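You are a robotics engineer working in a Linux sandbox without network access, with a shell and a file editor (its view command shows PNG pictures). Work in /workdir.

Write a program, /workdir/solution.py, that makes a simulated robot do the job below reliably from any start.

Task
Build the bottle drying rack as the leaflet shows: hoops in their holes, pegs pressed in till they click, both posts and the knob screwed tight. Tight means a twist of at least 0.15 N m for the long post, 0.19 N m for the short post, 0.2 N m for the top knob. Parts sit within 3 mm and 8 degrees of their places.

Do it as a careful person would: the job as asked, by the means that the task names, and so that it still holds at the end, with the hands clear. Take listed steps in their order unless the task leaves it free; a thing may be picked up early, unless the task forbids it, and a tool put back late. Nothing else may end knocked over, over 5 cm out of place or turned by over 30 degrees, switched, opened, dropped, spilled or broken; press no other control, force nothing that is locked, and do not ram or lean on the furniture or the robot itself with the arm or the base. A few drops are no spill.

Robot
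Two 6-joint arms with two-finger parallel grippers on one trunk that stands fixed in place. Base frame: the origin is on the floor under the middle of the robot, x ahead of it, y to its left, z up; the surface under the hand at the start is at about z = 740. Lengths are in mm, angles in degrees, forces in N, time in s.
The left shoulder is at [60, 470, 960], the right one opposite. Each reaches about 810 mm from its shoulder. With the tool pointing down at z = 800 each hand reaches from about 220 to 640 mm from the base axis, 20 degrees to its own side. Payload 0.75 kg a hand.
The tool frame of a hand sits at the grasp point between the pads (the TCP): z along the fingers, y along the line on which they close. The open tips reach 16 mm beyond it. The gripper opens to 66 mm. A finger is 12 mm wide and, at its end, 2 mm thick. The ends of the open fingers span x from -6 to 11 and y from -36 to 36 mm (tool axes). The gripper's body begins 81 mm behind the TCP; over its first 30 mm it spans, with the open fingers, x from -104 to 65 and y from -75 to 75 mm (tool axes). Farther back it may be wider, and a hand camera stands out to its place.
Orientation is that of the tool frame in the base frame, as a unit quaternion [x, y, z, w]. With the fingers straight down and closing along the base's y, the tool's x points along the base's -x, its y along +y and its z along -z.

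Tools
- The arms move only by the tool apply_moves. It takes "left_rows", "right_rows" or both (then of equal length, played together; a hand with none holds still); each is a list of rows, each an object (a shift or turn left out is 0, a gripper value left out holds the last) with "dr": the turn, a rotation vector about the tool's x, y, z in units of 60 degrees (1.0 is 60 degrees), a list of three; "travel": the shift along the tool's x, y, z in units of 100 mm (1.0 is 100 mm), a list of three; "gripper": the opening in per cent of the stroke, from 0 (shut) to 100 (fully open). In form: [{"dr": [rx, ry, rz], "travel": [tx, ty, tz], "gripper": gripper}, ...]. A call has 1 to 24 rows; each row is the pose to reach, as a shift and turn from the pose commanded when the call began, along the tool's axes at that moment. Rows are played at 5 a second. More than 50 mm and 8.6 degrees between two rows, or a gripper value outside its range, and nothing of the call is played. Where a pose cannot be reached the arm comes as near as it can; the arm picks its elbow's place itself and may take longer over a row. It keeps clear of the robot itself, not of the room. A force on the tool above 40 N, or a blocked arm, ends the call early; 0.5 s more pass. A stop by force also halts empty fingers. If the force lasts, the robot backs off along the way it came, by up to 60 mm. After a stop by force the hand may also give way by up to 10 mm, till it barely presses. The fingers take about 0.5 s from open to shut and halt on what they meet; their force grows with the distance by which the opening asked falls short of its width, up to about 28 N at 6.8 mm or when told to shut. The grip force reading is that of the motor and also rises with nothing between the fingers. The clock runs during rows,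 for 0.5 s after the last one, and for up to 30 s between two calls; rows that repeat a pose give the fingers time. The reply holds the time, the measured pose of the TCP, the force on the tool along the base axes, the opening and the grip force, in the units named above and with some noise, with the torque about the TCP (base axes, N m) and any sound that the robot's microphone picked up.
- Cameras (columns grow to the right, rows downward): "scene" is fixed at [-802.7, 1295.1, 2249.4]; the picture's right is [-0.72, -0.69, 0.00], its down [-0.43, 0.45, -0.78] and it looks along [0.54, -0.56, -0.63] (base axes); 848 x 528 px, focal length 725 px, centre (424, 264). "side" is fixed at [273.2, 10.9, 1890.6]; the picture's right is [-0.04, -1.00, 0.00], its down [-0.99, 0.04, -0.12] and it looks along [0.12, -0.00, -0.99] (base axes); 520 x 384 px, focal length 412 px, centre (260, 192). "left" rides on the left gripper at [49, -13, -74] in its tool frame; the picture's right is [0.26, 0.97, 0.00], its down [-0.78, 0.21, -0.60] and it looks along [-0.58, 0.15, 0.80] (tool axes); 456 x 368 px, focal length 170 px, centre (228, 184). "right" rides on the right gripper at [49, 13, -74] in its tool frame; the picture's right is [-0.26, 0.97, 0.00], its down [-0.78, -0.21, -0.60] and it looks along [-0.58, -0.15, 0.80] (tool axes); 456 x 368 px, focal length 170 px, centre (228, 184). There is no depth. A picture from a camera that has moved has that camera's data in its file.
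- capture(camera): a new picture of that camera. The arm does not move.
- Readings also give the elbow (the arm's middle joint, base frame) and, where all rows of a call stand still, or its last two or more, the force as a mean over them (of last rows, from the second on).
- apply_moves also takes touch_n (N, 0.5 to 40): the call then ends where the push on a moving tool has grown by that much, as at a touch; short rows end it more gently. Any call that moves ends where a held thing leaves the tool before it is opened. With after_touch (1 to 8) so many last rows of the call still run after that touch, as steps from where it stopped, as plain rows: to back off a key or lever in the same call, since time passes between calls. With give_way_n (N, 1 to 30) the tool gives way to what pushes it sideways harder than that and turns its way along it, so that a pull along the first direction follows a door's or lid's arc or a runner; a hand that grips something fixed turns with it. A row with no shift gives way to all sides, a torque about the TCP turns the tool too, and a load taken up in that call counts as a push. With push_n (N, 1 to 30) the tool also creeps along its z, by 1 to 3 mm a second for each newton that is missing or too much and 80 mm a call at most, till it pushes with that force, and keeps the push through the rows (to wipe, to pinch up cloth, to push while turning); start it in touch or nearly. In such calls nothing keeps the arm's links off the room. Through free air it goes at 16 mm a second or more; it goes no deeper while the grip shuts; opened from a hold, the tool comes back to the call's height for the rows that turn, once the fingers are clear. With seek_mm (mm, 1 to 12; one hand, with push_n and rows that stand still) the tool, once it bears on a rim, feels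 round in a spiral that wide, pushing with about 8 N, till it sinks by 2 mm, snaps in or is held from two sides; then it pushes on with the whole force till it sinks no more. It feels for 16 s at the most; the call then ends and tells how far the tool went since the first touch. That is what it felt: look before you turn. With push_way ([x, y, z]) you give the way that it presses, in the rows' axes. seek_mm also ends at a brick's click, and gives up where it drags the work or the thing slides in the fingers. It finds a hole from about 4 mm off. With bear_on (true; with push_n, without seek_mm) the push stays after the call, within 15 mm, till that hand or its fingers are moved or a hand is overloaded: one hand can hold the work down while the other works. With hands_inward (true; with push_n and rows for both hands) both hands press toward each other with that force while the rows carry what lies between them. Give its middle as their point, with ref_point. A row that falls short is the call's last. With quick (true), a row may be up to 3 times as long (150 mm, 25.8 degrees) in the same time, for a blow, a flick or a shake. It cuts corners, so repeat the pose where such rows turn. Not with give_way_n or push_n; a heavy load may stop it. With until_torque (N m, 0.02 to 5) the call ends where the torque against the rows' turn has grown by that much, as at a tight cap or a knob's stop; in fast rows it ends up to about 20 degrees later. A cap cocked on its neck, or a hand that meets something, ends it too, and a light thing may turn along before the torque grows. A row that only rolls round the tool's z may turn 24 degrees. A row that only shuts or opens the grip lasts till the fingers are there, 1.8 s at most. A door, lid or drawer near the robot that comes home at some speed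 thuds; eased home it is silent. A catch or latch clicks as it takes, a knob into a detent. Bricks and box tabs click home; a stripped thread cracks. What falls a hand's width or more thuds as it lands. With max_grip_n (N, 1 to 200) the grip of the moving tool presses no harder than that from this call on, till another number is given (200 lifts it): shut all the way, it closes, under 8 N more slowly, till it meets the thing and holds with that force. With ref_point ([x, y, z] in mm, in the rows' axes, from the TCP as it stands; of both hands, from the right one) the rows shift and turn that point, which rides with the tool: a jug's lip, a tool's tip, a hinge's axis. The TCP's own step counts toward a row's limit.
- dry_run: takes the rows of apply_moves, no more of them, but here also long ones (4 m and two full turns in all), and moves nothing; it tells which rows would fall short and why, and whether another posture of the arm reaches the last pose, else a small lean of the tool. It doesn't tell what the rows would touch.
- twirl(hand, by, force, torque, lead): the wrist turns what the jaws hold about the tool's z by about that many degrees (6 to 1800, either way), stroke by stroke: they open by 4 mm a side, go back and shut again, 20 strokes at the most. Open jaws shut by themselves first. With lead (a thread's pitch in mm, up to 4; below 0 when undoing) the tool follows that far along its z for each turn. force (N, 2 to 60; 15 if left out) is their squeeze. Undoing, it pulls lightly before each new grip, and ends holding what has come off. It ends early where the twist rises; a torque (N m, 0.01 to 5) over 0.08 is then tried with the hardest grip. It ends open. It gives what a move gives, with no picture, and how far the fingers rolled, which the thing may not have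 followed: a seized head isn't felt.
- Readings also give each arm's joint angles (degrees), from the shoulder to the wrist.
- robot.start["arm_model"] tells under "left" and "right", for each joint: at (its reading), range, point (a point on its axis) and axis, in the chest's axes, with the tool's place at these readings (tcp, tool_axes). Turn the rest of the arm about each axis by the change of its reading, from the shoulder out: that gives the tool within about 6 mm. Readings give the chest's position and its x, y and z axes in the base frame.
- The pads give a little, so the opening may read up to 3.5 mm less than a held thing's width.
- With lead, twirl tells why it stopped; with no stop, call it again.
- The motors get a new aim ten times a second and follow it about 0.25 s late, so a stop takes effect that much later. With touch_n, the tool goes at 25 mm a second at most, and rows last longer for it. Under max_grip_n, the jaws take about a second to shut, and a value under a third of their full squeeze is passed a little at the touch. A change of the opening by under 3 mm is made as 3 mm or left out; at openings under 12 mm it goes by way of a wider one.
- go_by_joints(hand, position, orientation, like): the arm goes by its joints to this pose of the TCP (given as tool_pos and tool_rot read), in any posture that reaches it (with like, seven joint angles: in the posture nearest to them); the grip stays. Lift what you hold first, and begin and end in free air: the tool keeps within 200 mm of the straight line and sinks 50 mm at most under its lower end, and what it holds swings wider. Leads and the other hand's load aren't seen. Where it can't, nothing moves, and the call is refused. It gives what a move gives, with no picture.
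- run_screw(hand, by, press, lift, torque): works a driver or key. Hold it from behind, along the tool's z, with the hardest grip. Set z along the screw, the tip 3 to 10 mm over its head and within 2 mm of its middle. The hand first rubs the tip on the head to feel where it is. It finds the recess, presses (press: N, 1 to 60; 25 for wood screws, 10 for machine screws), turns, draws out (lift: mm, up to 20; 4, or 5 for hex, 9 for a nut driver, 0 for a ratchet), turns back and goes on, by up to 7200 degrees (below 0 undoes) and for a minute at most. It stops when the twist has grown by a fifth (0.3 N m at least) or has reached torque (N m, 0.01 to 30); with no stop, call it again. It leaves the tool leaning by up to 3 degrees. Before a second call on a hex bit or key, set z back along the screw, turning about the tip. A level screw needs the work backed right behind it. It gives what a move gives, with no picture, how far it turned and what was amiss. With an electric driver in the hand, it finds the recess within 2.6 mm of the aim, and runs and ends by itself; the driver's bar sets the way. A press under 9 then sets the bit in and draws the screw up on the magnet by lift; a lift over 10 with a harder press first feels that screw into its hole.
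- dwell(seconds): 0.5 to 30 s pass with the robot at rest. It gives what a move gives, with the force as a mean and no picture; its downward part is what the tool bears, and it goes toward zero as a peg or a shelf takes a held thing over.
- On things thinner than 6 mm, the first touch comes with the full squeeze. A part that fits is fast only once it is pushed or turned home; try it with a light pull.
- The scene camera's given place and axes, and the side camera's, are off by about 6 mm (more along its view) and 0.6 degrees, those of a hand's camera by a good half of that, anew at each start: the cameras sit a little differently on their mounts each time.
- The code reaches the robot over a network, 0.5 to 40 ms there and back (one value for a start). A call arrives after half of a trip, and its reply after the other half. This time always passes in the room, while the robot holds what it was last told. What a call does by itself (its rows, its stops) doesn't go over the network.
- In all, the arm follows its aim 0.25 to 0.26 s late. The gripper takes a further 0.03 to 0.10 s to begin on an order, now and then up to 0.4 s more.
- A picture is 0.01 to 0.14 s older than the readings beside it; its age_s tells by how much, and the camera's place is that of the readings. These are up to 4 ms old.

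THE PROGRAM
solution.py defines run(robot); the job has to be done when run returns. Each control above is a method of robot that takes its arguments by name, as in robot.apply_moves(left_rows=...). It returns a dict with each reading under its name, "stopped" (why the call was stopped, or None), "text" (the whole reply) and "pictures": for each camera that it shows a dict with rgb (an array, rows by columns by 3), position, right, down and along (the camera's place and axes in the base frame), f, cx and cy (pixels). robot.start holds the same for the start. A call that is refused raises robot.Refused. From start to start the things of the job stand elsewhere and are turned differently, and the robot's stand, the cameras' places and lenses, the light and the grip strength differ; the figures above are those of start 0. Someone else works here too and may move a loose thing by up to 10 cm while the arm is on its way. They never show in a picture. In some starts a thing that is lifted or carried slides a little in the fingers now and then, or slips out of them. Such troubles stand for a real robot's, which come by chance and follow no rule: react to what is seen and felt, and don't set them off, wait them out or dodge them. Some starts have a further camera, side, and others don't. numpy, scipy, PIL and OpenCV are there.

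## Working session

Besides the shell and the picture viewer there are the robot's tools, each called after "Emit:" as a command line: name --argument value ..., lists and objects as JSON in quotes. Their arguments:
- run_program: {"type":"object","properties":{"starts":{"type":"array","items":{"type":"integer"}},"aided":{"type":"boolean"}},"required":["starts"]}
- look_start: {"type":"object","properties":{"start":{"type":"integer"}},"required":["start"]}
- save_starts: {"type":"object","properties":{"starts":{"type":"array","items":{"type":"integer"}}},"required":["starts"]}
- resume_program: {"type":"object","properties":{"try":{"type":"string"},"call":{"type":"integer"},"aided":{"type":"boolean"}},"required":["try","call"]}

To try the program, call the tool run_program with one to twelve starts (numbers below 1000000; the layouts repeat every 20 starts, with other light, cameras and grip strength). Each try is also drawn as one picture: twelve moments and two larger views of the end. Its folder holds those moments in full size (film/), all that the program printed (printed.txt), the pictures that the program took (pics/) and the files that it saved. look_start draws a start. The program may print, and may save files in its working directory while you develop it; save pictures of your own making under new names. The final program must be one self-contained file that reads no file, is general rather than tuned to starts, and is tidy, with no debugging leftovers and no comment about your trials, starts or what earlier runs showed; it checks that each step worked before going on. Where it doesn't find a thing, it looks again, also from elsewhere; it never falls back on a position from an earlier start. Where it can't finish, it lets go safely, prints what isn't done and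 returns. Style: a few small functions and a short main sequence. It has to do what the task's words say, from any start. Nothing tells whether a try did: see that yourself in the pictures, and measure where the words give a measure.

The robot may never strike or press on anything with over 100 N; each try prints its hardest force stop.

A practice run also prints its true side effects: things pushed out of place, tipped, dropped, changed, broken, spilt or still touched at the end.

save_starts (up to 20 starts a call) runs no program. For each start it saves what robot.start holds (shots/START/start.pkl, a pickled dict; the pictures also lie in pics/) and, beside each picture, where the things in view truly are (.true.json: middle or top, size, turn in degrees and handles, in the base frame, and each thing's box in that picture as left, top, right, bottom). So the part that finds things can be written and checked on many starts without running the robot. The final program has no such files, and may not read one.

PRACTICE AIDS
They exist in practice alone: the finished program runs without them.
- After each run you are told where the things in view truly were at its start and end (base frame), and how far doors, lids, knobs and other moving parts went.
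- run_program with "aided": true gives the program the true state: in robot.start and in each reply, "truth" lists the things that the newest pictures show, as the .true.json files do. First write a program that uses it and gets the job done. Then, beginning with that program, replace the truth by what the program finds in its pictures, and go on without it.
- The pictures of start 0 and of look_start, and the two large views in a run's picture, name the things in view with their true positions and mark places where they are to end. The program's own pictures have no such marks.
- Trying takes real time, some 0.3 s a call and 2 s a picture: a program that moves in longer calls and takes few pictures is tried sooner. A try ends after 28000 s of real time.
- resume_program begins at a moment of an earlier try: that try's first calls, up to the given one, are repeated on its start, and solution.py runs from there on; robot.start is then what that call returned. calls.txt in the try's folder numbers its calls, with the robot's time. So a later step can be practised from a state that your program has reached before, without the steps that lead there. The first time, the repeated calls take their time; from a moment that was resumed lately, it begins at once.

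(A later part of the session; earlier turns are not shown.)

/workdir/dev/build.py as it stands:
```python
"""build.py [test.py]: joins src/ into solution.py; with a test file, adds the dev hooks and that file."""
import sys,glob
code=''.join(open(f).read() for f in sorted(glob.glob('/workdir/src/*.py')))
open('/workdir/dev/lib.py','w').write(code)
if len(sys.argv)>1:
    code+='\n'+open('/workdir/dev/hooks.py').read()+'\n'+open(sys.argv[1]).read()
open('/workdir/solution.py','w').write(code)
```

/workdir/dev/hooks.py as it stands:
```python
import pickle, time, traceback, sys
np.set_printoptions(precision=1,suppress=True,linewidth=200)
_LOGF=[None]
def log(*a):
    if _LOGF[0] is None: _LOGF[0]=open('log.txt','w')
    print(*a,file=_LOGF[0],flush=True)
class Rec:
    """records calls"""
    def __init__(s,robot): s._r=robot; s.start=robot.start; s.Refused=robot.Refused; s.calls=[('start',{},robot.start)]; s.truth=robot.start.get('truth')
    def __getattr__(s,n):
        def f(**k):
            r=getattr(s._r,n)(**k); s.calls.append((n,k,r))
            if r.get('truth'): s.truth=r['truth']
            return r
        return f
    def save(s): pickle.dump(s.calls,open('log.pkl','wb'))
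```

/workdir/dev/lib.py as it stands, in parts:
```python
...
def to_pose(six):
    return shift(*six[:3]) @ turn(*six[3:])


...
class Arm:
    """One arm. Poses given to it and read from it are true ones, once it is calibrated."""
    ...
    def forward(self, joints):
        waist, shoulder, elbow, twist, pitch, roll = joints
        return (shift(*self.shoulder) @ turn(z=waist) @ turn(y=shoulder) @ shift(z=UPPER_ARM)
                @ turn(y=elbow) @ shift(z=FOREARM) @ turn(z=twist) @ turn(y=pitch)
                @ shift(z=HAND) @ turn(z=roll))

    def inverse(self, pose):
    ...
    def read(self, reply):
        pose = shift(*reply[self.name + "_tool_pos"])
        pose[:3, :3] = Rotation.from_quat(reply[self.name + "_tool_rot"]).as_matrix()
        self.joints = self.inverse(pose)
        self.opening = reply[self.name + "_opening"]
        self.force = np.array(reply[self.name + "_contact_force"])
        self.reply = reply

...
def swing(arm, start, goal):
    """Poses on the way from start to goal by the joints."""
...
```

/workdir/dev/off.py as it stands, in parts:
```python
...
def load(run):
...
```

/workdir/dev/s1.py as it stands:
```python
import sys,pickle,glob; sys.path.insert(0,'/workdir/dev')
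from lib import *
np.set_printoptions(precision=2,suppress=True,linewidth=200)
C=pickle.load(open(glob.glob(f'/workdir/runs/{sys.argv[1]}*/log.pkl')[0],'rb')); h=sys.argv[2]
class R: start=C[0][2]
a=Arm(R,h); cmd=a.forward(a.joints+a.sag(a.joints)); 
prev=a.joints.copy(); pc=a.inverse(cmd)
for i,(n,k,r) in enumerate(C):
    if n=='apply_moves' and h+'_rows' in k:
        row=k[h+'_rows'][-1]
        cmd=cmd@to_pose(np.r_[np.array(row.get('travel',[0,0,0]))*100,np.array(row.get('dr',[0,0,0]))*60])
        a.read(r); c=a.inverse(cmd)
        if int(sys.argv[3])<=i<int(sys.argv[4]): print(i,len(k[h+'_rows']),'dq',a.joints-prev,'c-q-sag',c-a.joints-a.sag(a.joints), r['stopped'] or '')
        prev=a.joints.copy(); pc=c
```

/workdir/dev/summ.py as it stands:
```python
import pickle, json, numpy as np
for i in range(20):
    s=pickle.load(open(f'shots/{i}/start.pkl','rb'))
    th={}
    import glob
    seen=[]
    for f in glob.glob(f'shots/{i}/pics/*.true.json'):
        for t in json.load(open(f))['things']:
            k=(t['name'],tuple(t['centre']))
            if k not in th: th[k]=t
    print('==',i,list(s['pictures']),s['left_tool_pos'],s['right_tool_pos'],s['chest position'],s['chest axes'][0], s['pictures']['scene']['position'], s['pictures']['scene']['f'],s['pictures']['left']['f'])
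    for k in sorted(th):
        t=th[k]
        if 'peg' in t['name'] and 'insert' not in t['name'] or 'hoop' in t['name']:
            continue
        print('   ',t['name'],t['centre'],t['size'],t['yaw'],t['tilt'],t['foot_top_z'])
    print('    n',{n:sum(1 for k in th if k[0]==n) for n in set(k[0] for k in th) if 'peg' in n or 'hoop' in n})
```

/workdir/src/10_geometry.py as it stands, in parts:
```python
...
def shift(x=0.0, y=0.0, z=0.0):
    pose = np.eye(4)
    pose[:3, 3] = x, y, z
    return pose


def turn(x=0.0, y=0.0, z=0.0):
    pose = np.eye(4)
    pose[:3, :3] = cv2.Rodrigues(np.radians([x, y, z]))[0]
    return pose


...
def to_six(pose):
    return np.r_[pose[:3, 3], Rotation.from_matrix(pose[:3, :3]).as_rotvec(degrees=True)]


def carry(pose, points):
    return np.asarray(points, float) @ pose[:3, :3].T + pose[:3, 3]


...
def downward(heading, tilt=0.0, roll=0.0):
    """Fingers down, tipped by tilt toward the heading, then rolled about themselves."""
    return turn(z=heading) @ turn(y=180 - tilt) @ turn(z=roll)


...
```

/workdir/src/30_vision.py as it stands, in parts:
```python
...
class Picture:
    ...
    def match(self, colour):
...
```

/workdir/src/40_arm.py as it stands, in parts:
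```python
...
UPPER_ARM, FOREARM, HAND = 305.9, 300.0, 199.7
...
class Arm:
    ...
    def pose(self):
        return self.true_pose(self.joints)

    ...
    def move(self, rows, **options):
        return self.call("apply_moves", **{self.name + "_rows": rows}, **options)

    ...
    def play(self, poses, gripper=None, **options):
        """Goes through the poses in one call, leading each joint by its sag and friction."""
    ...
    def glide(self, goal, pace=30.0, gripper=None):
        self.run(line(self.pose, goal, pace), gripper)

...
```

View /workdir/start0/pics/000_scene.png

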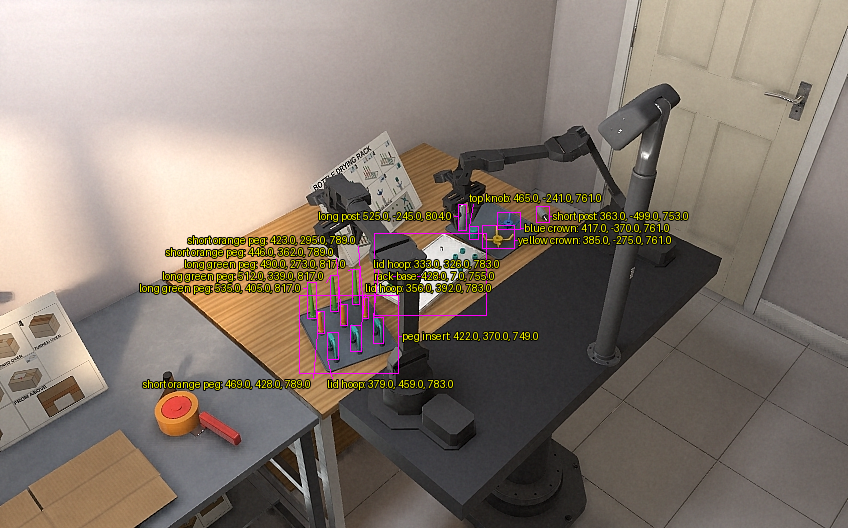

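```bash
cd /workdir && cut -c1-190 runs/008_start4/log.txt; cat runs/008_start4/printed.txt | head -30; python3 dev/s1.py 008 left 30 120
```

```text
[('hoop', np.float64(0.68)), ('hoop', np.float64(0.67)), ('hoop', np.float64(0.57)), ('orange peg', np.float64(0.86)), ('orange peg', np.float64(0.76)), ('orange peg', np.float64(0.75)), ('g
orange peg
 g1 {orange peg: (0.9375, 48)} [ 0.1 -1.3  1.1]
 g2 {orange peg: (0.9818181818181818, 110)} [-0.4  0.1  1.2] [390.8 313.2 747.8]
 at t 100.9 p [387.3 314.7 820.6] F [-0.7  0.5  1.3] T [0.03, 0.06, -0.02] open 36.0 0.1   [ 4.5 -0.3  3.5 -0.1  0.7  0.1]
 shut t 102.1 p [388.1 314.2 820.5] F [-0.4  0.1  0.5] T [0.06, 0.04, -0.02] open 11.1 33.3   [ 3.6 -0.4  3.8 -0.1  0.6  0.1]
 lift t 104.2 p [387.5 313.7 850.1] F [ 0.4  0.  -2.1] T [-0.02, -0.04, 0.01] open 11.1 32.8   
 inhand {orange peg: (0.9318181818181818, 44)} [-0.6  0.7  0.7  0.2  0.8 -0.1] [2.9 0.3 4.4 0.1 1.4 0. ]
 over {rack base: (0.9625126976938572, 223), orange peg: (0.9473684210526314, 38)} [ 0.1 -0.6 -0.1] [ 1.5 -0.2 -1.6 -0.  -0.5 -0. ] err [ 0.7 -0.2 33.6  0.2  0.7  0. ]
 over {rack base: (0.9673107794834207, 220), orange peg: (0.972972972972973, 37)} [-0.1  0.1  0. ] [ 1.2 -0.4 -1.2 -0.3 -1.1  0.1] err [-0.5 -0.4 15.3 -0.3  1.3  0.1]
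 down 9 t 110.5 p [335.9 121.3 841. ] F [ 3.2 -1.5 -0.3] T [0.13, -0.03, 0.07] open 11.1 32.3   [-1.1 -0.5  8.5 -0.1  0.2  0.5]
 down 6 t 111.7 p [336.4 120.8 839.9] F [-1.5 -0.1  6.1] T [0.07, 0.06, 0.03] open 11.1 32.9   [ 0.2 -0.8  7.5 -0.2 -0.2  0.2]
 down 3 t 113.0 p [337.9 120.2 837.8] F [-2.   1.   7.7] T [-0.03, -0.04, 0.04] open 10.9 33.0   [ 2.1  0.   5.4 -0.2 -0.6 -0. ]
 down 0 t 114.3 p [338.7 119.1 836. ] F [-1.   2.2 11.4] T [0.07, 0.05, -0.02] open 10.9 32.7   [ 3.8 -0.1  3.6 -0.2 -0.8  0.1]
 down -3 t 115.8 p [338.5 118.9 831.8] F [-1.4  2.  14.4] T [-0.02, 0.02, 0.0] open 10.9 33.4  ['heard: snap'] [ 3.5 -0.  -0.6  0.1 -0.6  0.1]
 down -6 t 117.2 p [339.5 118.2 831.1] F [-2.3  1.3 18. ] T [-0.01, 0.05, 0.09] open 10.9 32.8   [ 5.1  0.2 -1.3  0.1 -0.9  0. ]
 down -10 t 118.9 p [339.9 118.3 827.4] F [-1.3  1.  21.1] T [-0.08, -0.07, 0.07] open 11.1 32.9   [ 5.6 -0.  -5.  -0.4 -1.2 -0.1]
 push t 121.5 p [340.5 117.7 813.1] F [-1.5  0.3 21.2] T [0.01, 0.03, 0.08] open 11.2 32.8   [  6.3  -0.2 -19.3  -0.5  -1.1  -0.1]
[([382.0, 36.0, 755.0], -93.0, 0)] [{'name': 'short orange peg', 'centre': [341.0, 118.0, 801.0], 'size': [18.0, 18.0, 87.0], 'yaw': -116.0, 'tilt': 0, 'foot_top_z': [758.0, 845.0]}]
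green peg
 g1 {green peg: (0.9473684210526315, 57)} [-0.4 -1.4  0.5]
 g2 {green peg: (0.9465648854961832, 131)} [ 0.1  0.2 -0.1] [461.4 314.6 745.9]
 at t 131.8 p [463.2 314.3 879.3] F [ 0.1 -0.7  0.6] T [0.06, 0.05, -0.01] open 36.1 0.1   [-1.5  0.3 -1.1 -0.3 -0.   0.2]
 shut t 133.0 p [463.4 313.9 879.2] F [ 0.2 -0.8  4.2] T [-0.02, 0.09, 0.01] open 10.9 33.1   [-1.8  0.  -1.  -0.3 -0.3  0.4]
 lift t 134.9 p [462.1 314.4 909.3] F [ 0.2  0.2 -3.2] T [-0.03, -0.06, 0.06] open 10.9 32.8   
 inhand {green peg: (0.9565217391304348, 69)} [ 0.2 -0.5  0.5 -0.2  0.2  0. ] [-1.6 -0.4 -0.5 -0.5 -0.1  0.4]
 over {rack base: (0.9903560215191815, 190), green peg: (0.9016393442622951, 61)} [ 0.  -0.2 -0.1] [ 0.5 -0.2 -0.5 -0.1 -0.2  0. ] err [-0.   0.7 35.4 -0.5  0.1  0.1]
 over {rack base: (0.9912571278934627, 179), green peg: (0.9354838709677419, 62)} [ 0.2 -0.  -0.1] [ 0.6 -0.2 -0.8 -0.1 -0.5  0.1] err [-1.7 -1.2 19.4 -0.2  0.8  0.3]
 down 9 t 141.4 p [438.5 175.9 899.9] F [ 0.9 -1.1  3.2] T [0.09, 0.16, -0.01] open 10.9 33.2   [ 0.6 -0.4  8.   0.  -0.2 -0. ]
 down 6 t 142.5 p [438.7 175.7 899.9] F [-1.4 -0.3  5.1] T [-0.04, 0.16, 0.04] open 10.9 32.8   [ 1.1 -0.3  8.   0.1 -0.3 -0.2]
 down 3 t 143.8 p [439.2 175.7 897.3] F [-1.2 -0.7  5.1] T [-0.08, 0.03, -0.03] open 10.9 32.9   [ 2.5 -0.3  5.4 -0.1 -0.7  0.1]
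 down 0 t 145.2 p [439.3 175.5 896.1] F [-1.2 -0.8  9.1] T [-0.05, 0.15, 0.05] open 10.9 32.7   [ 2.7 -0.5  4.2 -0.1 -0.7  0.1]
 down -3 t 146.7 p [440.8 174.7 891.2] F [-1.6  0.4 11.8] T [-0.13, -0.07, 0.06] open 10.9 32.9  ['heard: snap'] [ 4.4 -0.3 -0.7 -0.1 -0.7  0. ]
 down -6 t 148.1 p [441.3 174.3 891.1] F [-0.2 -1.  16.3] T [0.03, 0.1, 0.06] open 10.9 33.4   [ 5.6 -0.4 -0.8 -0.1 -0.9 -0.1]
 down -10 t 149.8 p [443.  173.7 890.3] F [-0.7 -0.7 21.3] T [-0.01, 0.07, 0.01] open 10.9 33.0   [ 9.1 -0.2 -1.5 -0.1 -1.7  0.1]
 push t 152.3 p [440.  176.2 889.5] F [-0.3 -0.7 14.6] T [-0.14, -0.07, -0.03] open 10.9 33.3   [ 2.4  0.4 -2.4 -0.1 -0.5  0.1]
[([382.0, 36.0, 755.0], -93.0, 0)] [{'name': 'long green peg', 'centre': [439.0, 178.0, 829.0], 'size': [18.0, 18.0, 142.0], 'yaw': -107.0, 'tilt': 0, 'foot_top_z': [758.0, 900.0]}, {'name':
hoop
 g1 {hoop: (0.704225352112676, 71)} [ 0.4 -1.7 -0.6]
 g2 {hoop: (0.7870967741935484, 155)} [ 1.6  0.3 -1.9] [295.8 380.5 742.7]
 at t 162.6 p [294.6 383.4 816.2] F [ 0.6 -0.9  1.6] T [0.02, 0.05, -0.03] open 34.9 0.1   [ 1.4  3.1  1.3 -0.5  0.4 -0.4]
 shut t 163.8 p [294.4 383.2 816. ] F [-0.3 -2.2  4.6] T [0.02, 0.08, 0.05] open 10.9 33.3   [ 1.6  2.9  1.5 -0.4  0.4 -0.9]
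 lift t 165.8 p [295.1 383.7 848.1] F [-0.7  0.  -2.4] T [-0.01, -0.05, -0.01] open 10.9 32.6   
 inhand {hoop: (0.13924050632911392, 79)} [-0.7 -0.8  3.3  0.1  0.8 -0.7] [ 1.   2.2  4.8 -0.3  1.1 -1.6]
 over {rack base: (0.9097650132800235, 371), hoop: (0.4084507042253521, 71)} [ 0.3 -1.5 -0. ] [ 1.7 -2.1 -1.6  0.2 -2.1  0.2] err [-1.9 -2.7 35.7 -2.  -0.4 -0. ]
 over {rack base: (0.8346509864574085, 399), hoop: (0.5555555555555556, 63)} [ 0.1  1.4 -0. ] [ 0.8 -0.6 -1.   0.5  0.4  0.8] err [-4.6  1.3 13.1  0.1  0.9  0.9]
 down 9 t 174.1 p [329.6 -20.7 835.5] F [ 1.7 -0.3  1.9] T [0.08, -0.08, -0.01] open 10.8 32.6   [-3.8  0.7  5.7  0.2  0.9 -0.2]
 down 6 t 175.2 p [328.9 -22.  833.5] F [ 1.1 -0.1  1.6] T [0.2, -0.02, -0.1] open 10.8 32.6   [-1.9 -0.3  3.7 -0.1  0.3  0.4]
 down 3 t 176.2 p [329.1 -22.2 831.2] F [1.4 1.8 0.8] T [0.17, -0.02, 0.02] open 10.8 32.9   [-1.7 -0.1  1.4 -0.1  0.4 -0. ]
 down 0 t 177.1 p [328.7 -22.9 830.4] F [0.2 3.2 1.3] T [0.18, 0.02, -0.06] open 10.8 33.0   [-0.5 -0.7  0.6 -0.3  0.   0.3]
 push t 179.6 p [331.4 -26.6 827.4] F [ 1.   1.4 11.5] T [0.23, 0.12, -0.12] open 10.8 33.2   [ 4.3  3.1 -2.3  0.5 -1.   0.1]
[([382.0, 36.0, 755.0], -93.0, 0)] [{'name': 'lid hoop', 'centre': [332.0, -24.0, 795.0], 'size': [12.0, 60.0, 75.0], 'yaw': -92.0, 'tilt': 4, 'foot_top_z': [757.0, 833.0]}, {'name': 'long g
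30 11 dq [ -5.79  13.38  -7.48  -0.25   3.46 -61.6 ] c-q-sag [-0.41  0.76 -0.7   0.23  0.22 -0.48] 
32 9 dq [ -1.98 -16.72  15.     0.52  -8.2  -41.25] c-q-sag [-0.41 -0.8   0.23  0.41  0.04 -0.74] 
34 16 dq [  2.58 -21.02  52.08   1.12 -50.92  85.29] c-q-sag [ 0.09 -0.73  0.25  0.45 -0.22 -0.07] 
36 14 dq [  1.53  36.93 -65.49  -1.23  58.52  68.58] c-q-sag [-0.32  0.49 -0.44  0.06  0.1   0.58] 
38 9 dq [ 1.82 -6.95 -1.45 -0.41  3.29 41.78] c-q-sag [ 0.26 -0.75 -0.53 -0.02  0.14  0.37] 
40 24 dq [  11.29  -12.56   17.88    0.25   -0.51 -139.16] c-q-sag [ 0.23 -0.65  0.08  0.13  0.32 -0.54] 
41 3 dq [ 0.62 -0.05  0.03 -0.07  0.75 -6.17] c-q-sag [ 0.23 -1.01  0.59  0.   -0.21 -0.53] 
43 9 dq [12.47 -7.26 10.13  0.   -3.2  52.13] c-q-sag [ 0.39 -0.84  0.65 -0.04 -0.37  0.41] 
45 9 dq [ 18.8  -10.74  13.38  -0.07  -3.25  64.07] c-q-sag [ 0.11 -0.47  0.48 -0.09 -0.19  0.11] 
47 13 dq [  0.31 -21.35  21.41   0.24   0.12 -71.1 ] c-q-sag [ 0.36 -0.48  0.45 -0.34 -0.03  0.15] 
48 11 dq [-17.85  24.63   4.48  -1.01 -38.62  15.59] c-q-sag [-0.42  0.61  0.34  0.24 -0.57  0.11] 
50 6 dq [-0.65  6.1   0.95  1.02 -6.84 -1.94] c-q-sag [-0.21  0.38  0.31  0.08 -0.55 -0.62] 
52 7 dq [-0.3   5.08  0.83  0.89 -5.64 -5.21] c-q-sag [-0.25  0.28 -0.06 -0.02 -0.41 -0.47] 
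54 2 dq [-0.03  0.1  -0.11  0.05 -0.11 -0.05] c-q-sag [-0.22  0.19  0.05 -0.07 -0.31 -0.42] 
55 8 dq [-0.03 -4.25 -1.35 -0.27  5.58 -0.12] c-q-sag [-0.18 -0.85 -0.46  0.21  0.04 -0.3 ] 
57 11 dq [-26.5   11.98 -22.35   1.3   11.46  -3.98] c-q-sag [-0.06  0.25 -0.42 -0.22  0.17  0.06] 
59 6 dq [ 0.03  1.14  2.06 -0.01 -3.77 -0.02] c-q-sag [ 0.47  0.45  0.29 -0.37 -0.14  0.23] 
61 5 dq [-0.24 -0.01  1.76  0.59 -2.75 -1.06] c-q-sag [-0.18 -0.85  0.35 -0.24 -0.36  0.17] 
62 3 dq [ 0.09  0.01  0.32 -0.24 -0.81  0.53] c-q-sag [ 0.44  0.87  0.18 -0.02 -0.24  0.27] 
63 4 dq [ 0.1   0.29  0.07  0.05 -0.72  0.31] c-q-sag [ 0.34  1.2   0.11  0.21  0.01 -0.04] 
64 4 dq [-0.01  0.3  -0.03  0.05 -0.52 -0.16] c-q-sag [-0.32  1.58  0.14  0.4   0.13 -0.53] 
65 5 dq [-0.16  0.6  -0.06  0.45 -0.27 -0.49] c-q-sag [-0.23  1.7   0.59  0.16  0.01 -0.21] 
66 4 dq [ 0.01  0.11  0.05  0.09 -0.5   0.04] c-q-sag [ 0.45  2.06  0.93 -0.13  0.04  0.35] 
67 6 dq [ 0.31  0.33  0.37 -0.84 -0.99  0.92] c-q-sag [ 0.14  2.57  1.06  0.48  0.4  -0.39] 
68 10 dq [ 0.08  1.86  0.24 -0.17 -2.05  0.15] c-q-sag [ 0.06  0.73  0.8   0.65  2.45 -0.53] 
70 2 dq [-0.01  2.04  1.12  0.38  0.19 -0.12] c-q-sag [ 0.08 -1.32 -0.34  0.27  2.26 -0.41] 
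71 7 dq [-0.21 -6.65  0.33  0.25  6.12 -0.03] c-q-sag [-0.22 -2.17 -1.87 -0.23  2.51  0.33] 
73 12 dq [ 30.36 -13.64  -3.48  -0.76  14.35  -2.8 ] c-q-sag [ 0.18 -1.02 -3.16 -0.04  3.41 -0.43] 
75 7 dq [ 0.04  4.79  0.68  0.11 -4.4   0.86] c-q-sag [-0.48 -0.62 -1.38  0.15  2.52 -0.14] 
77 8 dq [-0.05  4.12  1.05  0.39 -5.01  1.21] c-q-sag [-0.42 -0.97 -0.68 -0.25  2.15  0.4 ] 
79 2 dq [-0.06 -0.05  0.12  0.06 -0.3   0.13] c-q-sag [-0.37 -0.93 -0.8  -0.31  2.45  0.28] 
80 7 dq [-0.02 -2.88 -2.22 -0.08  5.24  0.32] c-q-sag [-0.32 -1.71 -2.29 -0.26  2.75  0.07] 
82 9 dq [-16.35   6.97 -14.07  -0.13   6.73  -0.48] c-q-sag [-0.64 -0.08 -3.06  0.29  3.32 -0.66] 
84 7 dq [-0.54  1.11  1.33  0.62 -2.15 -0.91] c-q-sag [-0.5  -0.31 -1.43  0.25  2.14 -0.28] 
86 7 dq [-0.04  0.36  1.91  0.34 -3.17  0.07] c-q-sag [-0.46 -0.41 -1.5   0.19  2.48  0.1 ] 
87 3 dq [-0.01 -0.01  0.03  0.03 -0.12  0.19] c-q-sag [ 0.18 -0.2  -1.24  0.05  2.16 -0.01] 
88 4 dq [ 0.07  0.05  0.52 -0.05 -0.98 -0.28] c-q-sag [ 0.2   0.15 -1.41  0.01  2.64 -0.36] 
89 4 dq [-0.01  0.13  0.04  0.01 -0.17 -0.03] c-q-sag [ 0.22  0.61 -1.41 -0.01  2.8   0.2 ] 
90 5 dq [ 0.05  0.68 -0.07 -0.   -0.61  0.13] c-q-sag [ 0.17  0.61 -0.78 -0.01  2.77  0.21] 
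91 4 dq [ 0.02 -0.02  0.1  -0.04 -0.34  0.17] c-q-sag [ 0.15  0.9  -0.28  0.03  2.67  0.04] 
92 6 dq [ 0.04 -0.03  0.31  0.1  -1.   -0.27] c-q-sag [ 0.12  1.52  0.24 -0.08  2.95 -0.33] 
93 10 dq [ 0.06  0.04 -0.05 -0.17  1.21  0.15] c-q-sag [ 0.06  1.48  0.3   0.09  1.74 -0.48] 
95 2 dq [-0.02  1.37  0.76  0.13  0.5  -0.2 ] c-q-sag [ 0.08  0.11 -0.47 -0.04  1.24 -0.28] 
96 7 dq [-0.26 -4.76 -1.96 -0.05  6.66  0.33] c-q-sag [-0.45 -0.96 -1.46 -0.06  1.13 -0.01] 
98 13 dq [ 13.36 -37.2   52.81   3.91 -16.55 -24.86] c-q-sag [-0.23 -1.32 -0.74  0.17  2.02 -0.92] 
100 6 dq [ 0.93  8.49  2.01  1.5  -9.32 -0.87] c-q-sag [-0.51 -0.84 -0.22 -0.16  1.64 -0.44] 
102 8 dq [ 0.57  8.    1.02  2.72 -8.91 -2.11] c-q-sag [-0.25 -0.99 -0.19 -0.89  1.49  0.2 ] 
104 2 dq [-0.01  0.01  0.05 -0.12 -0.1  -0.37] c-q-sag [-0.25 -1.01 -0.23 -0.77  1.59  0.57] 
105 7 dq [ 0.37 -6.73 -1.94 -2.81  8.35  3.4 ] c-q-sag [-0.59 -1.52 -0.98  0.12  1.48 -0.57] 
107 21 dq [-40.59  52.49 -86.15   1.    38.   -34.  ] c-q-sag [-0.11  1.06 -1.62  0.22  1.77 -0.07] 
109 7 dq [-0.57  1.49  1.73  2.22 -2.89 -1.78] c-q-sag [-0.47  0.69 -1.03  0.33  1.3  -0.28] 
111 4 dq [-0.1   0.39  0.75  0.12 -1.36  0.76] c-q-sag [-0.45  0.6  -0.82 -0.37  1.07  0.29] 
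112 3 dq [ 0.05  0.19 -0.   -0.5  -0.41 -0.52] c-q-sag [-0.5   0.42 -0.82 -0.43  0.88  0.08] 
113 2 dq [ 0.02  0.21  0.07  0.   -0.32  0.42] c-q-sag [-0.52  0.2  -0.52 -0.43  0.61  0.22] 
114 2 dq [ 0.01 -0.02  0.19 -0.23 -0.4  -0.3 ] c-q-sag [-0.53  0.23 -0.48 -0.2   0.35 -0.19] 
115 10 dq [ 0.05  0.33  0.08  0.28 -1.63 -0.13] c-q-sag [-0.58 -0.1  -0.56 -0.48  1.99 -0.06] 
117 2 dq [-0.3   0.52  0.63 -0.28 -0.8  -0.37] c-q-sag [-0.27 -0.62 -1.2  -0.2   2.78  0.31] 
118 7 dq [-0.58 -3.32 -0.81 -0.55  5.38  0.45] c-q-sag [-0.39 -1.71 -3.08 -0.01  3.27  0.55] 
```

```bash
cd /workdir && python3 dev/summ.py | grep -v "crown\|   n \|long post" | cut -c1-120 | awk '/^==/{printf "\n%s:", $2; next} {sub(/^ +/,""); sub(/\[[0-9., ]+\] [-0-9.]+ [-0-9.]+ \[.*$/,"&"); print}' | python3 -c "
import sys,re
for l in sys.stdin:
    m=re.match(r'(\d+:)?(.*?) \[(.*?)\] \[(.*?)\] (\S+) (\S+)',l.strip())
    if m:
        c=[round(float(x)) for x in m[3].split(',')]
        print(('\n'+m[1] if m[1] else ''),m[2].split()[0],c[:2],round(float(m[5])),'T' if float(m[6])>20 else '',end=';')
"
```

```text
0: peg [422, 370] -109 ; rack [428, 7] -84 ; short [363, -499] 149 T; top [465, -241] 119 ;
1: peg [485, 422] -85 ; rack [565, 74] -99 ; short [461, -446] 126 T; top [536, -416] -44 ;
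2: peg [396, 282] -91 ; rack [426, -90] -84 ; short [274, -130] 99 T; top [417, -574] 22 ;
3: peg [420, 277] -84 ; rack [498, -58] 92 ; short [326, -581] -30 T; top [593, -282] 116 ;
4: peg [365, 383] -88 ; rack [382, 36] -93 ; short [595, -287] 132 T; top [361, -499] 97 ;
5: peg [420, 263] -103 ; rack [464, -21] -179 ; short [455, -615] 123 T; top [610, -242] -56 ;
6: peg [436, 322] -87 ; rack [458, -32] -63 ; short [523, -374] -90 ; top [523, -449] -90 ;
7: peg [417, 293] -83 ; rack [494, -69] -87 ; short [317, -163] -160 T; top [336, -565] 84 ;
8: peg [465, 214] -95 ; rack [508, -130] -89 ; short [711, -376] 24 T; top [366, -256] -148 ;
9: peg [442, 276] -94 ; rack [434, -87] -94 ; short [461, -490] 126 T; top [471, -611] 138 ;
10: peg [391, 339] -106 ; rack [434, -30] -93 ; short [639, -252] -125 T; top [425, -562] 138 ;
11: peg [364, 411] -91 ; rack [407, 87] -88 ; short [563, -27] -108 T; top [393, -461] 123 ;
12: peg [378, 325] -95 ; rack [450, -40] -86 ; short [292, -27] -145 T; top [351, -525] 52 ;
13: peg [394, 310] -89 ; rack [390, -33] -78 ; short [353, -567] -6 T; top [475, -445] -90 ;
14: peg [472, 386] -92 ; rack [506, 23] -94 ; short [708, -183] 27 T; top [533, -495] -102 ;
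15: peg [423, 358] -88 ; rack [419, 21] -71 ; short [480, -250] -138 T; top [361, -407] -102 ;
16: peg [472, 316] -104 ; rack [506, -49] -94 ; short [575, -370] -90 ; top [658, -109] -148 ;
17: peg [373, 269] -89 ; rack [450, -71] -81 ; short [345, -342] -176 T; top [466, -497] -91 ;
18: peg [396, 360] -88 ; rack [436, 30] -87 ; short [406, -465] -163 T; top [340, -486] -23 ;
19: peg [419, 320] -86 ; rack [467, -32] -71 ; short [525, -370] -90 ; top [459, -548] 124 ;
```

```bash
cd /workdir && cat dev/t_servo.py dev/s2.py; ls runs/006*; cut -c1-150 runs/006*/printed.txt | head -60; python3 - <<'E'
import pickle
C=pickle.load(open('/workdir/runs/008_start4/log.pkl','rb'))
print(C[65][2]['text']); print(C[68][2]['text']); print(C[0][2]['arm_model']['left'])
E
```

```text
np.set_printoptions(precision=2)
def run(robot):
    robot=Rec(robot); a=Arm(robot,'left')
    a.glide(shift(430,300,960)@downward(0))
    def go(tag,rows,**k):
        p=a.pose; q=a.joints.copy(); t=a.reply['t']
        a.call('apply_moves',left_rows=rows,**k); log(tag,'dp',to_six(inv(p)@a.pose),'dq',a.joints-q,round(a.reply['t']-t,1))
    for i in range(5): go('zero',[{'travel':[0,0,0]}]*2)
    for i in range(3):
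        p=a.pose; a.call('dwell',seconds=2); log('dwell',to_six(inv(p)@a.pose))
    for i in range(14): go('y+.5',[{'travel':[0,.005,0]}]*2)
    for i in range(4): go('zero',[{'travel':[0,0,0]}]*2)
    for i in range(10): go('y-1',[{'travel':[0,-.01,0]}]*2)
    for i in range(8): go('y-1 ramp',[{'travel':[0,-.01*(k+1)/8,0]} for k in range(8)])
    for i in range(8): go('z+2 ramp',[{'travel':[0,0,.02*(k+1)/8]} for k in range(8)])
    for i in range(6): go('dither',[{'travel':list(.06*(1-k/15)*np.array([np.cos(k*2),np.sin(k*2),np.cos(k*2.7)]))} for k in range(16)])
    for i in range(4): go('zero1',[{'travel':[0,0,0]}])
    for i in range(4): go('zero12',[{'travel':[0,0,0]}]*12)
    for i in range(4): go('grip',[{'gripper':50+10*i}]*2)
    robot.save()
import sys,pickle; sys.path.insert(0,'/workdir/dev')
from lib import *
np.set_printoptions(precision=2,suppress=True,linewidth=200)
C=pickle.load(open(sys.argv[1],'rb'))
class R: start=C[0][2]
a=Arm(R,'left'); b=Arm(R,'right')
for i in list(range(28,50)):
    n,k,r=C[i]
    if n=='apply_moves':
        a.read(r); b.read(r); print(i,r['left_tool_pos'],r['left_tool_rot'],r['left_joint angles'],a.joints,'| R',r['right_tool_pos'],r['right_joint angles'])
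print(C[40][2]['text']); print(C[40][1])
calls.txt
film
film.png
log.pkl
log.txt
pics
printed.txt
solution.py
t: 115.8
left_tool_pos: [338.7, 118.6, 830.7]
left_tool_rot: [0.426, 0.899, -0.028, 0.093]
left_contact_force: [-1.4, 2.0, 14.4]
left_torque: [-0.02, 0.02, 0.0]
left_opening: 10.9
left_gripper_force: 33.4
left_joint angles: [52.4, 23.5, 0.0, 104.5, -3.0, 41.1, 3.7]
left_elbow: [166.1, 331.9, 1210.9]
right_tool_pos: [297.3, -439.9, 1030.3]
right_tool_rot: [0.002, 1.0, -0.001, 0.004]
right_contact_force: [0.2, 0.2, 0.6]
right_torque: [-0.01, 0.03, -0.01]
right_opening: 66.0
right_gripper_force: 0.1
right_joint angles: [7.4, -22.6, 0.0, 118.3, -0.2, 84.0, 7.6]
right_elbow: [-0.2, -477.9, 1260.0]
left joints allow a turn about the tool's z of: [180.0, -170.0]
chest position: [0.1, 0.0, 960.3]
chest axes: [[1.0, 0.0, 0.0002], [0.0, 1.0, 0.0], [-0.0002, 0.0, 1.0]]
heard: snap
t: 121.5
left_tool_pos: [340.5, 117.4, 812.0]
left_tool_rot: [0.427, 0.898, -0.035, 0.095]
left_contact_force: [-1.5, 0.3, 21.2]
left_mean force: [-1.43, 0.51, 21.35]
left_torque: [0.01, 0.03, 0.08]
left_opening: 11.2
left_gripper_force: 32.8
left_joint angles: [52.1, 25.7, 0.0, 105.3, -2.2, 37.5, 2.8]
left_elbow: [173.1, 325.0, 1204.0]
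right_tool_pos: [297.3, -439.8, 1030.3]
right_tool_rot: [0.002, 1.0, -0.001, 0.004]
right_contact_force: [-0.2, 0.7, 0.2]
right_mean force: [0.37, -0.06, -0.22]
right_torque: [-0.01, 0.0, 0.03]
right_opening: 66.0
right_gripper_force: 0.1
right_joint angles: [7.4, -22.6, 0.0, 118.3, -0.2, 84.0, 7.6]
right_elbow: [-0.2, -477.9, 1260.0]
left joints allow a turn about the tool's z of: [180.0, -170.0]
chest position: [0.1, -0.1, 960.3]
chest axes: [[1.0, 0.0, 0.0003], [0.0, 1.0, 0.0001], [-0.0003, -0.0001, 1.0]]
{'at': [29.66, -13.54, 0.0, 108.62, 0.0, 85.9, 29.68], 'range': [[-175.0, 175.0], [-104.0, 70.0], [0.0, 0.0], [2.0, 178.0], [-175.0, 175.0], [-105.0, 126.0], [-175.0, 175.0]], 'point': [[60.0, 470.0, -48.0], [60.0, 470.0, 0.0], [60.0, 470.0, 0.0], [49.3, 476.1, 305.6], [222.4, 377.5, 287.9], [308.9, 328.2, 279.1], [307.4, 329.1, 174.3]], 'axis': [[0.0, 0.0, -1.0], [0.4949, 0.869, 0.0], [0.0, 0.0, 0.0], [0.4949, 0.869, 0.0], [-0.8656, 0.4929, 0.0885], [0.4949, 0.869, -0.0001], [0.0149, -0.0084, 0.9999]], 'slides': [False, False, False, False, False, False, False], 'tcp': [306.0, 329.9, 79.3], 'tool_axes': [[-0.9999, -0.0011, 0.0141], [-0.001, 1.0, 0.0084], [-0.0141, 0.0084, -0.9999]]}
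```

```bash
cd /workdir && cut -c1-130 runs/006*/log.txt | sed -n '9,66p'
```

```text
y+.5 dp [-0.6  -0.   -0.3   0.11 -0.11  0.  ] dq [ 0.06 -0.01 -0.04 -0.06 -0.1   0.08] 0.9
y+.5 dp [-0.1 -0.1  0.  -0.   0.   0. ] dq [-0.01  0.02 -0.03  0.    0.01 -0.01] 0.9
y+.5 dp [ 0.  0. -0.  0. -0.  0.] dq [0. 0. 0. 0. 0. 0.] 0.9
y+.5 dp [-0.   0.2  0.1  0.  -0.   0. ] dq [ 0.03 -0.01  0.03 -0.   -0.02  0.03] 1.0
y+.5 dp [-0.   0.1  0.1  0.  -0.  -0. ] dq [ 0.01 -0.    0.02 -0.   -0.02  0.01] 0.9
y+.5 dp [-0.3   0.7   0.1  -0.11 -0.   -0.23] dq [ 0.06  0.03 -0.02  0.11  0.04 -0.2 ] 0.9
y+.5 dp [-0.   0.1 -0.  -0.   0.  -0. ] dq [ 0.01 -0.01  0.01  0.   -0.    0.01] 0.9
y+.5 dp [-0.5  1.1  0.2  0.  -0.  -0. ] dq [ 0.17  0.01  0.03  0.   -0.04  0.17] 0.9
y+.5 dp [-0.    0.1  -0.   -0.    0.    0.11] dq [ 0.01 -0.01  0.01  0.   -0.    0.13] 0.9
y+.5 dp [-0.6   1.5   0.2   0.11  0.    0.  ] dq [ 0.28 -0.03  0.09 -0.11 -0.1   0.31] 1.0
y+.5 dp [ 0.1   0.1   0.1  -0.11 -0.   -0.  ] dq [-0.04  0.01  0.    0.11  0.03 -0.07] 0.9
y+.5 dp [ 0.1  0.1  0.1 -0.   0.  -0. ] dq [ 0.01 -0.02  0.05 -0.   -0.03  0.01] 0.9
y+.5 dp [-0.    0.4   0.6  -0.    0.11 -0.  ] dq [ 0.07  0.07  0.02 -0.05  0.01  0.09] 0.9
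y+.5 dp [-0.3  1.2  0.1 -0.   0.   0. ] dq [ 0.17 -0.03  0.07  0.   -0.03  0.17] 0.9
zero dp [ 0.1  0.1  0.1 -0.   0.  -0. ] dq [ 0.01 -0.02  0.05 -0.   -0.03  0.01] 1.0
zero dp [0.1 0.  0.  0.  0.  0. ] dq [-0.01 -0.02  0.02 -0.   -0.01 -0.01] 0.9
zero dp [-0.   0.1  0.1  0.  -0.   0. ] dq [ 0.01 -0.    0.02  0.   -0.02  0.01] 0.9
zero dp [ 0.1  0.1  0.1  0.  -0.  -0. ] dq [ 0.01 -0.02  0.05 -0.   -0.03  0.01] 0.9
y-1 dp [ 0.2   0.1   0.   -0.    0.11 -0.  ] dq [ 0.02  0.03 -0.04 -0.05  0.12  0.04] 0.9
y-1 dp [ 0.  0.  0. -0.  0.  0.] dq [0. 0. 0. 0. 0. 0.] 1.0
y-1 dp [ 0.  -0.  -0.1  0.  -0.  -0. ] dq [ 0.   -0.01 -0.01  0.    0.02 -0.  ] 0.9
y-1 dp [ 0.  -0.3  0.  -0.   0.  -0. ] dq [-0.04  0.02 -0.03 -0.    0.01 -0.04] 0.9
y-1 dp [ 0.6  -1.4  -0.09 -0.    0.    0.11] dq [-0.21  0.   -0.02 -0.    0.02 -0.1 ] 0.9
y-1 dp [ 0.5  -1.3  -0.19 -0.    0.    0.  ] dq [-0.19  0.   -0.05 -0.    0.04 -0.19] 0.9
y-1 dp [ 0.4 -1.2  0.   0.  -0.   0. ] dq [-0.18  0.02 -0.04 -0.    0.01 -0.18] 0.9
y-1 dp [ 0.3 -1.2 -0.3 -0.   0.  -0. ] dq [-0.17  0.03 -0.1  -0.    0.07 -0.17] 1.0
y-1 dp [-0.1 -0.1 -0.1  0.  -0.   0. ] dq [-0.01  0.02 -0.05  0.    0.03 -0.01] 0.9
y-1 dp [ 0.3 -1.2 -0.1  0.  -0.  -0. ] dq [-0.17  0.04 -0.07 -0.    0.03 -0.17] 0.9
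y-1 ramp dp [ 0.1 -1.8  0.   0.   0.   0. ] dq [-0.23  0.12 -0.17 -0.    0.05 -0.23] 2.1
y-1 ramp dp [-0.2  -0.6   0.5  -0.11  0.11 -0.  ] dq [-0.09  0.2  -0.19  0.06  0.14 -0.11] 2.1
y-1 ramp dp [-0.6  -0.8  -0.6   0.11 -0.23  0.  ] dq [-0.06 -0.03 -0.07 -0.01 -0.15 -0.06] 2.2
y-1 ramp dp [ 0.4 -1.4 -0.1 -0.   0.  -0. ] dq [-0.2   0.04 -0.08 -0.    0.04 -0.2 ] 2.1
y-1 ramp dp [-0.3  -0.9   0.8  -0.11  0.23  0.11] dq [-0.1   0.32 -0.3   0.    0.24  0.02] 2.1
y-1 ramp dp [ 0.6 -1.5 -0.5  0.  -0.   0. ] dq [-0.22 -0.   -0.09 -0.    0.1  -0.22] 2.1
y-1 ramp dp [-0.31 -0.6   0.7   0.    0.   -0.11] dq [-0.06  0.13 -0.05 -0.   -0.08 -0.17] 2.1
y-1 ramp dp [-0.29 -1.   -1.    0.11 -0.11  0.  ] dq [-0.08 -0.02 -0.17 -0.05  0.04 -0.07] 2.2
z+2 ramp dp [-1.   -0.8   0.8   0.11 -0.23  0.  ] dq [-0.04  0.11  0.01 -0.   -0.37 -0.04] 2.1
z+2 ramp dp [-1.3  -0.5   0.6   0.11 -0.34  0.  ] dq [-0.01  0.06  0.04  0.05 -0.45 -0.02] 2.1
z+2 ramp dp [-0.39 -0.39  1.3   0.   -0.    0.  ] dq [-0.03  0.17  0.02 -0.   -0.19 -0.02] 2.1
z+2 ramp dp [-0.3  -0.2   0.7  -0.   -0.11  0.  ] dq [-0.03  0.04  0.09  0.05 -0.23 -0.05] 2.1
z+2 ramp dp [-0.28 -0.48  2.6   0.11 -0.11  0.  ] dq [-0.02  0.13  0.33 -0.05 -0.61 -0.  ] 2.1
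z+2 ramp dp [ 1.12  0.12  2.29 -0.    0.11 -0.  ] dq [-0.03  0.01  0.45 -0.05 -0.35 -0.01] 2.2
z+2 ramp dp [-0.49 -0.38  2.01  0.   -0.   -0.  ] dq [-0.02  0.23  0.07 -0.   -0.3  -0.02] 2.1
z+2 ramp dp [-0.19 -0.19  1.7  -0.11 -0.    0.  ] dq [-0.06  0.18  0.08  0.11 -0.21 -0.09] 2.1
dither dp [ 1.93 -0.27  4.19 -0.23  0.57 -0.  ] dq [-0.13  0.35  0.33 -0.05 -0.07 -0.11] 3.7
dither dp [ 1.89  0.9   2.11 -0.23  0.34 -0.  ] dq [-0.03  0.01  0.41  0.05 -0.01 -0.05] 3.8
dither dp [-1.79  0.5  -1.42  0.12 -0.34 -0.11] dq [ 0.15 -0.06 -0.2   0.05 -0.1   0.02] 3.7
dither dp [-0.01 -0.7   1.8  -0.    0.23  0.11] dq [-0.04  0.29 -0.06 -0.11 -0.02  0.11] 3.7
dither dp [ 0.41  0.8  -0.8  -0.    0.   -0.  ] dq [ 0.07 -0.18  0.1   0.    0.08  0.07] 3.7
dither dp [ 0.2  -0.6   0.3  -0.11  0.11 -0.  ] dq [-0.11  0.13 -0.13  0.05  0.15 -0.13] 3.7
zero1 dp [-0.1  0.  -0.   0.  -0.   0. ] dq [ 0.01  0.02 -0.02  0.    0.01  0.01] 0.7
zero1 dp [ 0.   0.  -0.1  0.  -0.  -0. ] dq [ 0.   -0.01 -0.01  0.    0.02 -0.  ] 0.8
zero1 dp [-0.1   0.   -0.   -0.   -0.11 -0.  ] dq [-0.02 -0.05  0.07  0.05 -0.12 -0.04] 0.7
zero1 dp [ 0.   0.  -0.1  0.  -0.   0. ] dq [ 0.   -0.01 -0.01  0.    0.02 -0.  ] 0.7
zero12 dp [-0.1 -0.1 -0.2  0.  -0.  -0. ] dq [-0.01  0.01 -0.06 -0.    0.05 -0.01] 2.9
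zero12 dp [-0.2   0.   -0.1   0.11  0.    0.  ] dq [ 0.06 -0.01 -0.01 -0.11 -0.03  0.1 ] 2.9
zero12 dp [ 0.1 -0.1 -0.3  0.   0.   0. ] dq [-0.02 -0.03 -0.02 -0.    0.05 -0.02] 3.0
zero12 dp [ 0.    0.   -0.1   0.   -0.11 -0.  ] dq [-0.02 -0.07  0.08  0.05 -0.11 -0.04] 2.9
```

```bash
cd /workdir && cat > dev/s3.py <<'E'
import sys,pickle,glob; sys.path.insert(0,'/workdir/dev')
from lib import *
np.set_printoptions(precision=2,suppress=True,linewidth=200)
def feats(q,s):
    u,f,h=np.sin(np.radians([q[1],q[1]+q[2],q[1]+q[2]+q[4]])); cr,sr=np.cos(np.radians(q[5])),np.sin(np.radians(q[5]))
    return [[s[0]],[s[1],u,f,h],[s[2],f,h],[s[3],sr,cr],[s[4],h,cr,sr],[s[5]]]
for run in sorted(glob.glob('/workdir/runs/007*/log.pkl'))[:5]:
  C=pickle.load(open(run,'rb'))
  for h in ('left','right'):
    class R: start=C[0][2]
    a=Arm(R,h); c0=a.forward(a.joints); T=np.eye(4); D=[]; prev=a.joints.copy()
    for i,(n,k,r) in enumerate(C):
        if n=='apply_moves' and h+'_rows' in k:
            P=[T@to_pose(np.r_[np.array(row.get('travel',[0,0,0]))*100,np.array(row.get('dr',[0,0,0]))*60]) for row in k[h+'_rows']]
            T=P[-1]; a.read(r)
            d=a.inverse(c0@T)-a.inverse(c0@P[max(-len(P),-4)])
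            if len(P)<24: D.append((T,a.joints.copy(),np.clip(d/.5,-1,1)))
    def res(x):
        out=[]
        for T,q,s in D:
            e=a.inverse(c0@to_pose(x[:6])@T)-q; j=6
            for f,ee in zip(feats(q,s),e): out.append(ee-np.dot(f,x[j:j+len(f)])); j+=len(f)
        return np.r_[out,x[6:]*.05]
    x=least_squares(res,np.zeros(6+16)).x; r=res(x)[:-16].reshape(-1,6)
    print(run[14:24],h[0],len(D),x[:6].round(1),'|',x[6:7],x[7:11],x[11:14],x[14:17],x[17:21],x[21:],'rms',r.std(0))
E
python3 dev/s3.py
```

```text
007_start0 l 11 [ 0.3  1.  -6.3  0.4 -1.  -0. ] | [0.36] [ 0.7  -1.19 -0.59 -0.16] [ 0.33 -0.41  0.56] [ 0.06  0.08 -0.01] [ 0.06 -0.48  0.04  0.  ] [0.34] rms [0.08 0.13 0.19 0.08 0.15 0.1 ]
007_start0 r 14 [ -1.1   1.2 -11.8  -1.4  -0.8  -0. ] | [0.4] [ 0.81 -1.58 -0.11  0.37] [ 0.59 -0.77 -0.35] [-0.03 -0.02  0.15] [ 0.05 -0.48  0.09 -0.1 ] [0.36] rms [0.13 0.22 0.26 0.17 0.2  0.2 ]
007_start2 l 12 [-0.6  0.3 -5.6  0.2 -1.   0.1] | [0.37] [ 0.67 -1.28 -0.41 -0.08] [ 0.3  -0.36  0.76] [0.19 0.1  0.23] [ 0.06 -0.79 -0.11 -0.16] [0.38] rms [0.13 0.23 0.22 0.13 0.16 0.18]
007_start2 r 14 [ -1.9   1.5 -10.2  -1.3  -0.9   0.1] | [0.31] [ 0.7  -1.3  -0.51  0.42] [ 0.58 -0.46 -0.93] [ 0.06 -0.06  0.06] [ 0.04 -0.3  -0.15 -0.13] [0.33] rms [0.11 0.15 0.25 0.17 0.22 0.16]
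007_start3 l 11 [-0.7 -1.7 -6.8  0.9 -1.1  0.1] | [0.44] [ 0.88 -2.06 -0.54  1.78] [ 0.43 -0.23 -0.47] [ 0.17 -0.05 -0.12] [-0.14 -0.69 -0.17  0.06] [0.42] rms [0.17 0.09 0.16 0.1  0.15 0.18]
007_start3 r 15 [ -1.3   1.4 -11.4  -1.3  -0.9   0.1] | [0.32] [ 0.82 -1.88 -0.23  0.74] [ 0.53 -0.78 -0.15] [ 0.15 -0.05  0.09] [ 0.11  0.07 -0.04 -0.03] [0.45] rms [0.13 0.16 0.22 0.13 0.17 0.22]
007_start4 l 12 [-1.3 -1.  -6.6  0.6 -0.9  0.1] | [0.32] [ 0.62 -0.99 -0.55 -0.27] [ 0.59 -0.72 -0.49] [ 0.06 -0.   -0.19] [ 0.13 -0.16  0.11 -0.01] [0.38] rms [0.11 0.17 0.23 0.08 0.22 0.21]
007_start4 r 17 [-1.9 -1.4 -7.   0.4 -1.   0. ] | [0.51] [ 0.83 -1.37 -0.48 -0.04] [ 0.54 -0.39 -0.21] [ 0.17  0.01 -0.04] [ 0.11  0.18  0.03 -0.1 ] [0.4] rms [0.18 0.34 0.28 0.11 0.2  0.17]
007_start5 l 11 [-0.3 -0.7 -7.7  0.9 -1.   0.1] | [0.41] [ 0.59 -0.52 -0.49 -1.89] [ 0.52 -0.47  0.3 ] [ 0.09 -0.14 -0.04] [ 0.11 -0.82 -0.19 -0.08] [0.49] rms [0.13 0.13 0.23 0.06 0.22 0.13]
007_start5 r 14 [  0.3  -0.1 -10.2  -1.1  -0.7   0.1] | [0.31] [ 0.61 -1.14 -0.6  -0.  ] [ 0.4  -0.34 -0.03] [ 0.11 -0.01  0.02] [ 0.19  0.25 -0.05  0.02] [0.33] rms [0.13 0.19 0.14 0.08 0.1  0.15]
```

```bash
cd /workdir && cat > dev/t_servo2.py <<'E'
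np.set_printoptions(precision=1)
def run(robot):
    robot=Rec(robot); rng=np.random.default_rng(1)
    a=Arm(robot,'left'); b=Arm(robot,'right'); b.glide(b.home); a.glide(a.home)
    tip=np.array([0,0,70.])
    def miss(goal): return (carry(goal,tip)-carry(a.pose,tip))[:2]
    for trial in range(30):
        mode=trial%3
        r,th=rng.uniform(330,540),rng.uniform(-50,0)
        p=a.shoulder*(1,1,0)+carry(turn(z=th),(r,0,930))
        goal=shift(*p)@downward(th,rng.uniform(0,15),rng.uniform(-60,60))
        a.run(swing(a,a.pose,shift(z=35)@goal)); a.glide(goal,pace=8)
        es=[norm(miss(goal))]
        for k in range(5):
            if mode==0: a.play([goal]*2)
            else:
                # wrist only
                m=np.r_[miss(goal),0]@a.pose[:3,:3]*(1 if mode==1 else .7)
                ang=np.degrees(np.array([-m[1],m[0],0])/(HAND+70))
                six=to_six(shift(z=-HAND)@turn(*ang)@shift(z=HAND))
                a.move([{'travel':(six[:3]/100).tolist(),'dr':(six[3:]/60).tolist()}]*2)
            es.append(norm(miss(goal)))
        p0=a.pose; a.glide(shift(z=-8)@p0,pace=3); d=to_six(shift(z=8)@a.pose@inv(p0)); d=carry(a.pose,tip)-carry(p0,tip)
        log(mode,np.array(es),'then down',d)
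    robot.save()
E
python3 dev/build.py dev/t_servo2.py
```

```text
(no output)
```

Emit:
run_program --starts '[4]' --aided true

```text
start 4: the program ran to its end; ended at 329 s after 242 calls; force stops 0; side effects: none; picture: runs/009_start4/film.png
truly, at the start (base frame, mm): rack base middle [382.0, 36.0, 755.0], turned -93.0 degrees; lid hoop middle [293.0, 451.0, 783.0], turned -88.0 degrees; lid hoop middle [295.0, 381.0, 783.0], turned -88.0 degrees; lid hoop middle [297.0, 311.0, 783.0], turned -88.0 degrees; yellow crown middle [335.0, -275.0, 761.0], turned -90.0 degrees; blue crown middle [355.0, -385.0, 761.0], turned -90.0 degrees; long green peg middle [458.0, 455.0, 817.0], turned -88.0 degrees; long green peg middle [460.0, 385.0, 817.0], turned -88.0 degrees; long green peg middle [461.0, 315.0, 817.0], turned -88.0 degrees; short orange peg middle [388.0, 453.0, 789.0], turned -88.0 degrees; short orange peg middle [390.0, 383.0, 789.0], turned -88.0 degrees; short orange peg middle [391.0, 313.0, 789.0], turned -88.0 degrees; long post middle [475.0, -245.0, 804.0], turned -90.0 degrees; short post middle [595.0, -287.0, 753.0], turned 132.0 degrees; top knob middle [361.0, -499.0, 756.0], turned 97.0 degrees; peg insert middle [365.0, 383.0, 749.0], turned -88.0 degrees
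truly, at the end (base frame, mm): rack base middle [382.0, 36.0, 755.0], turned -93.0 degrees; lid hoop middle [293.0, 451.0, 783.0], turned -88.0 degrees; lid hoop middle [295.0, 381.0, 783.0], turned -88.0 degrees; lid hoop middle [297.0, 311.0, 783.0], turned -88.0 degrees; yellow crown middle [335.0, -275.0, 761.0], turned -90.0 degrees; blue crown middle [355.0, -385.0, 761.0], turned -90.0 degrees; long green peg middle [458.0, 455.0, 817.0], turned -88.0 degrees; long green peg middle [460.0, 385.0, 817.0], turned -88.0 degrees; long green peg middle [461.0, 315.0, 817.0], turned -88.0 degrees; short orange peg middle [388.0, 453.0, 789.0], turned -88.0 degrees; short orange peg middle [390.0, 383.0, 789.0], turned -88.0 degrees; short orange peg middle [391.0, 313.0, 789.0], turned -88.0 degrees; long post middle [475.0, -245.0, 804.0], turned -90.0 degrees; short post middle [595.0, -287.0, 753.0], turned 132.0 degrees; top knob middle [361.0, -499.0, 756.0], turned 97.0 degrees; peg insert middle [365.0, 383.0, 749.0], turned -88.0 degrees
```

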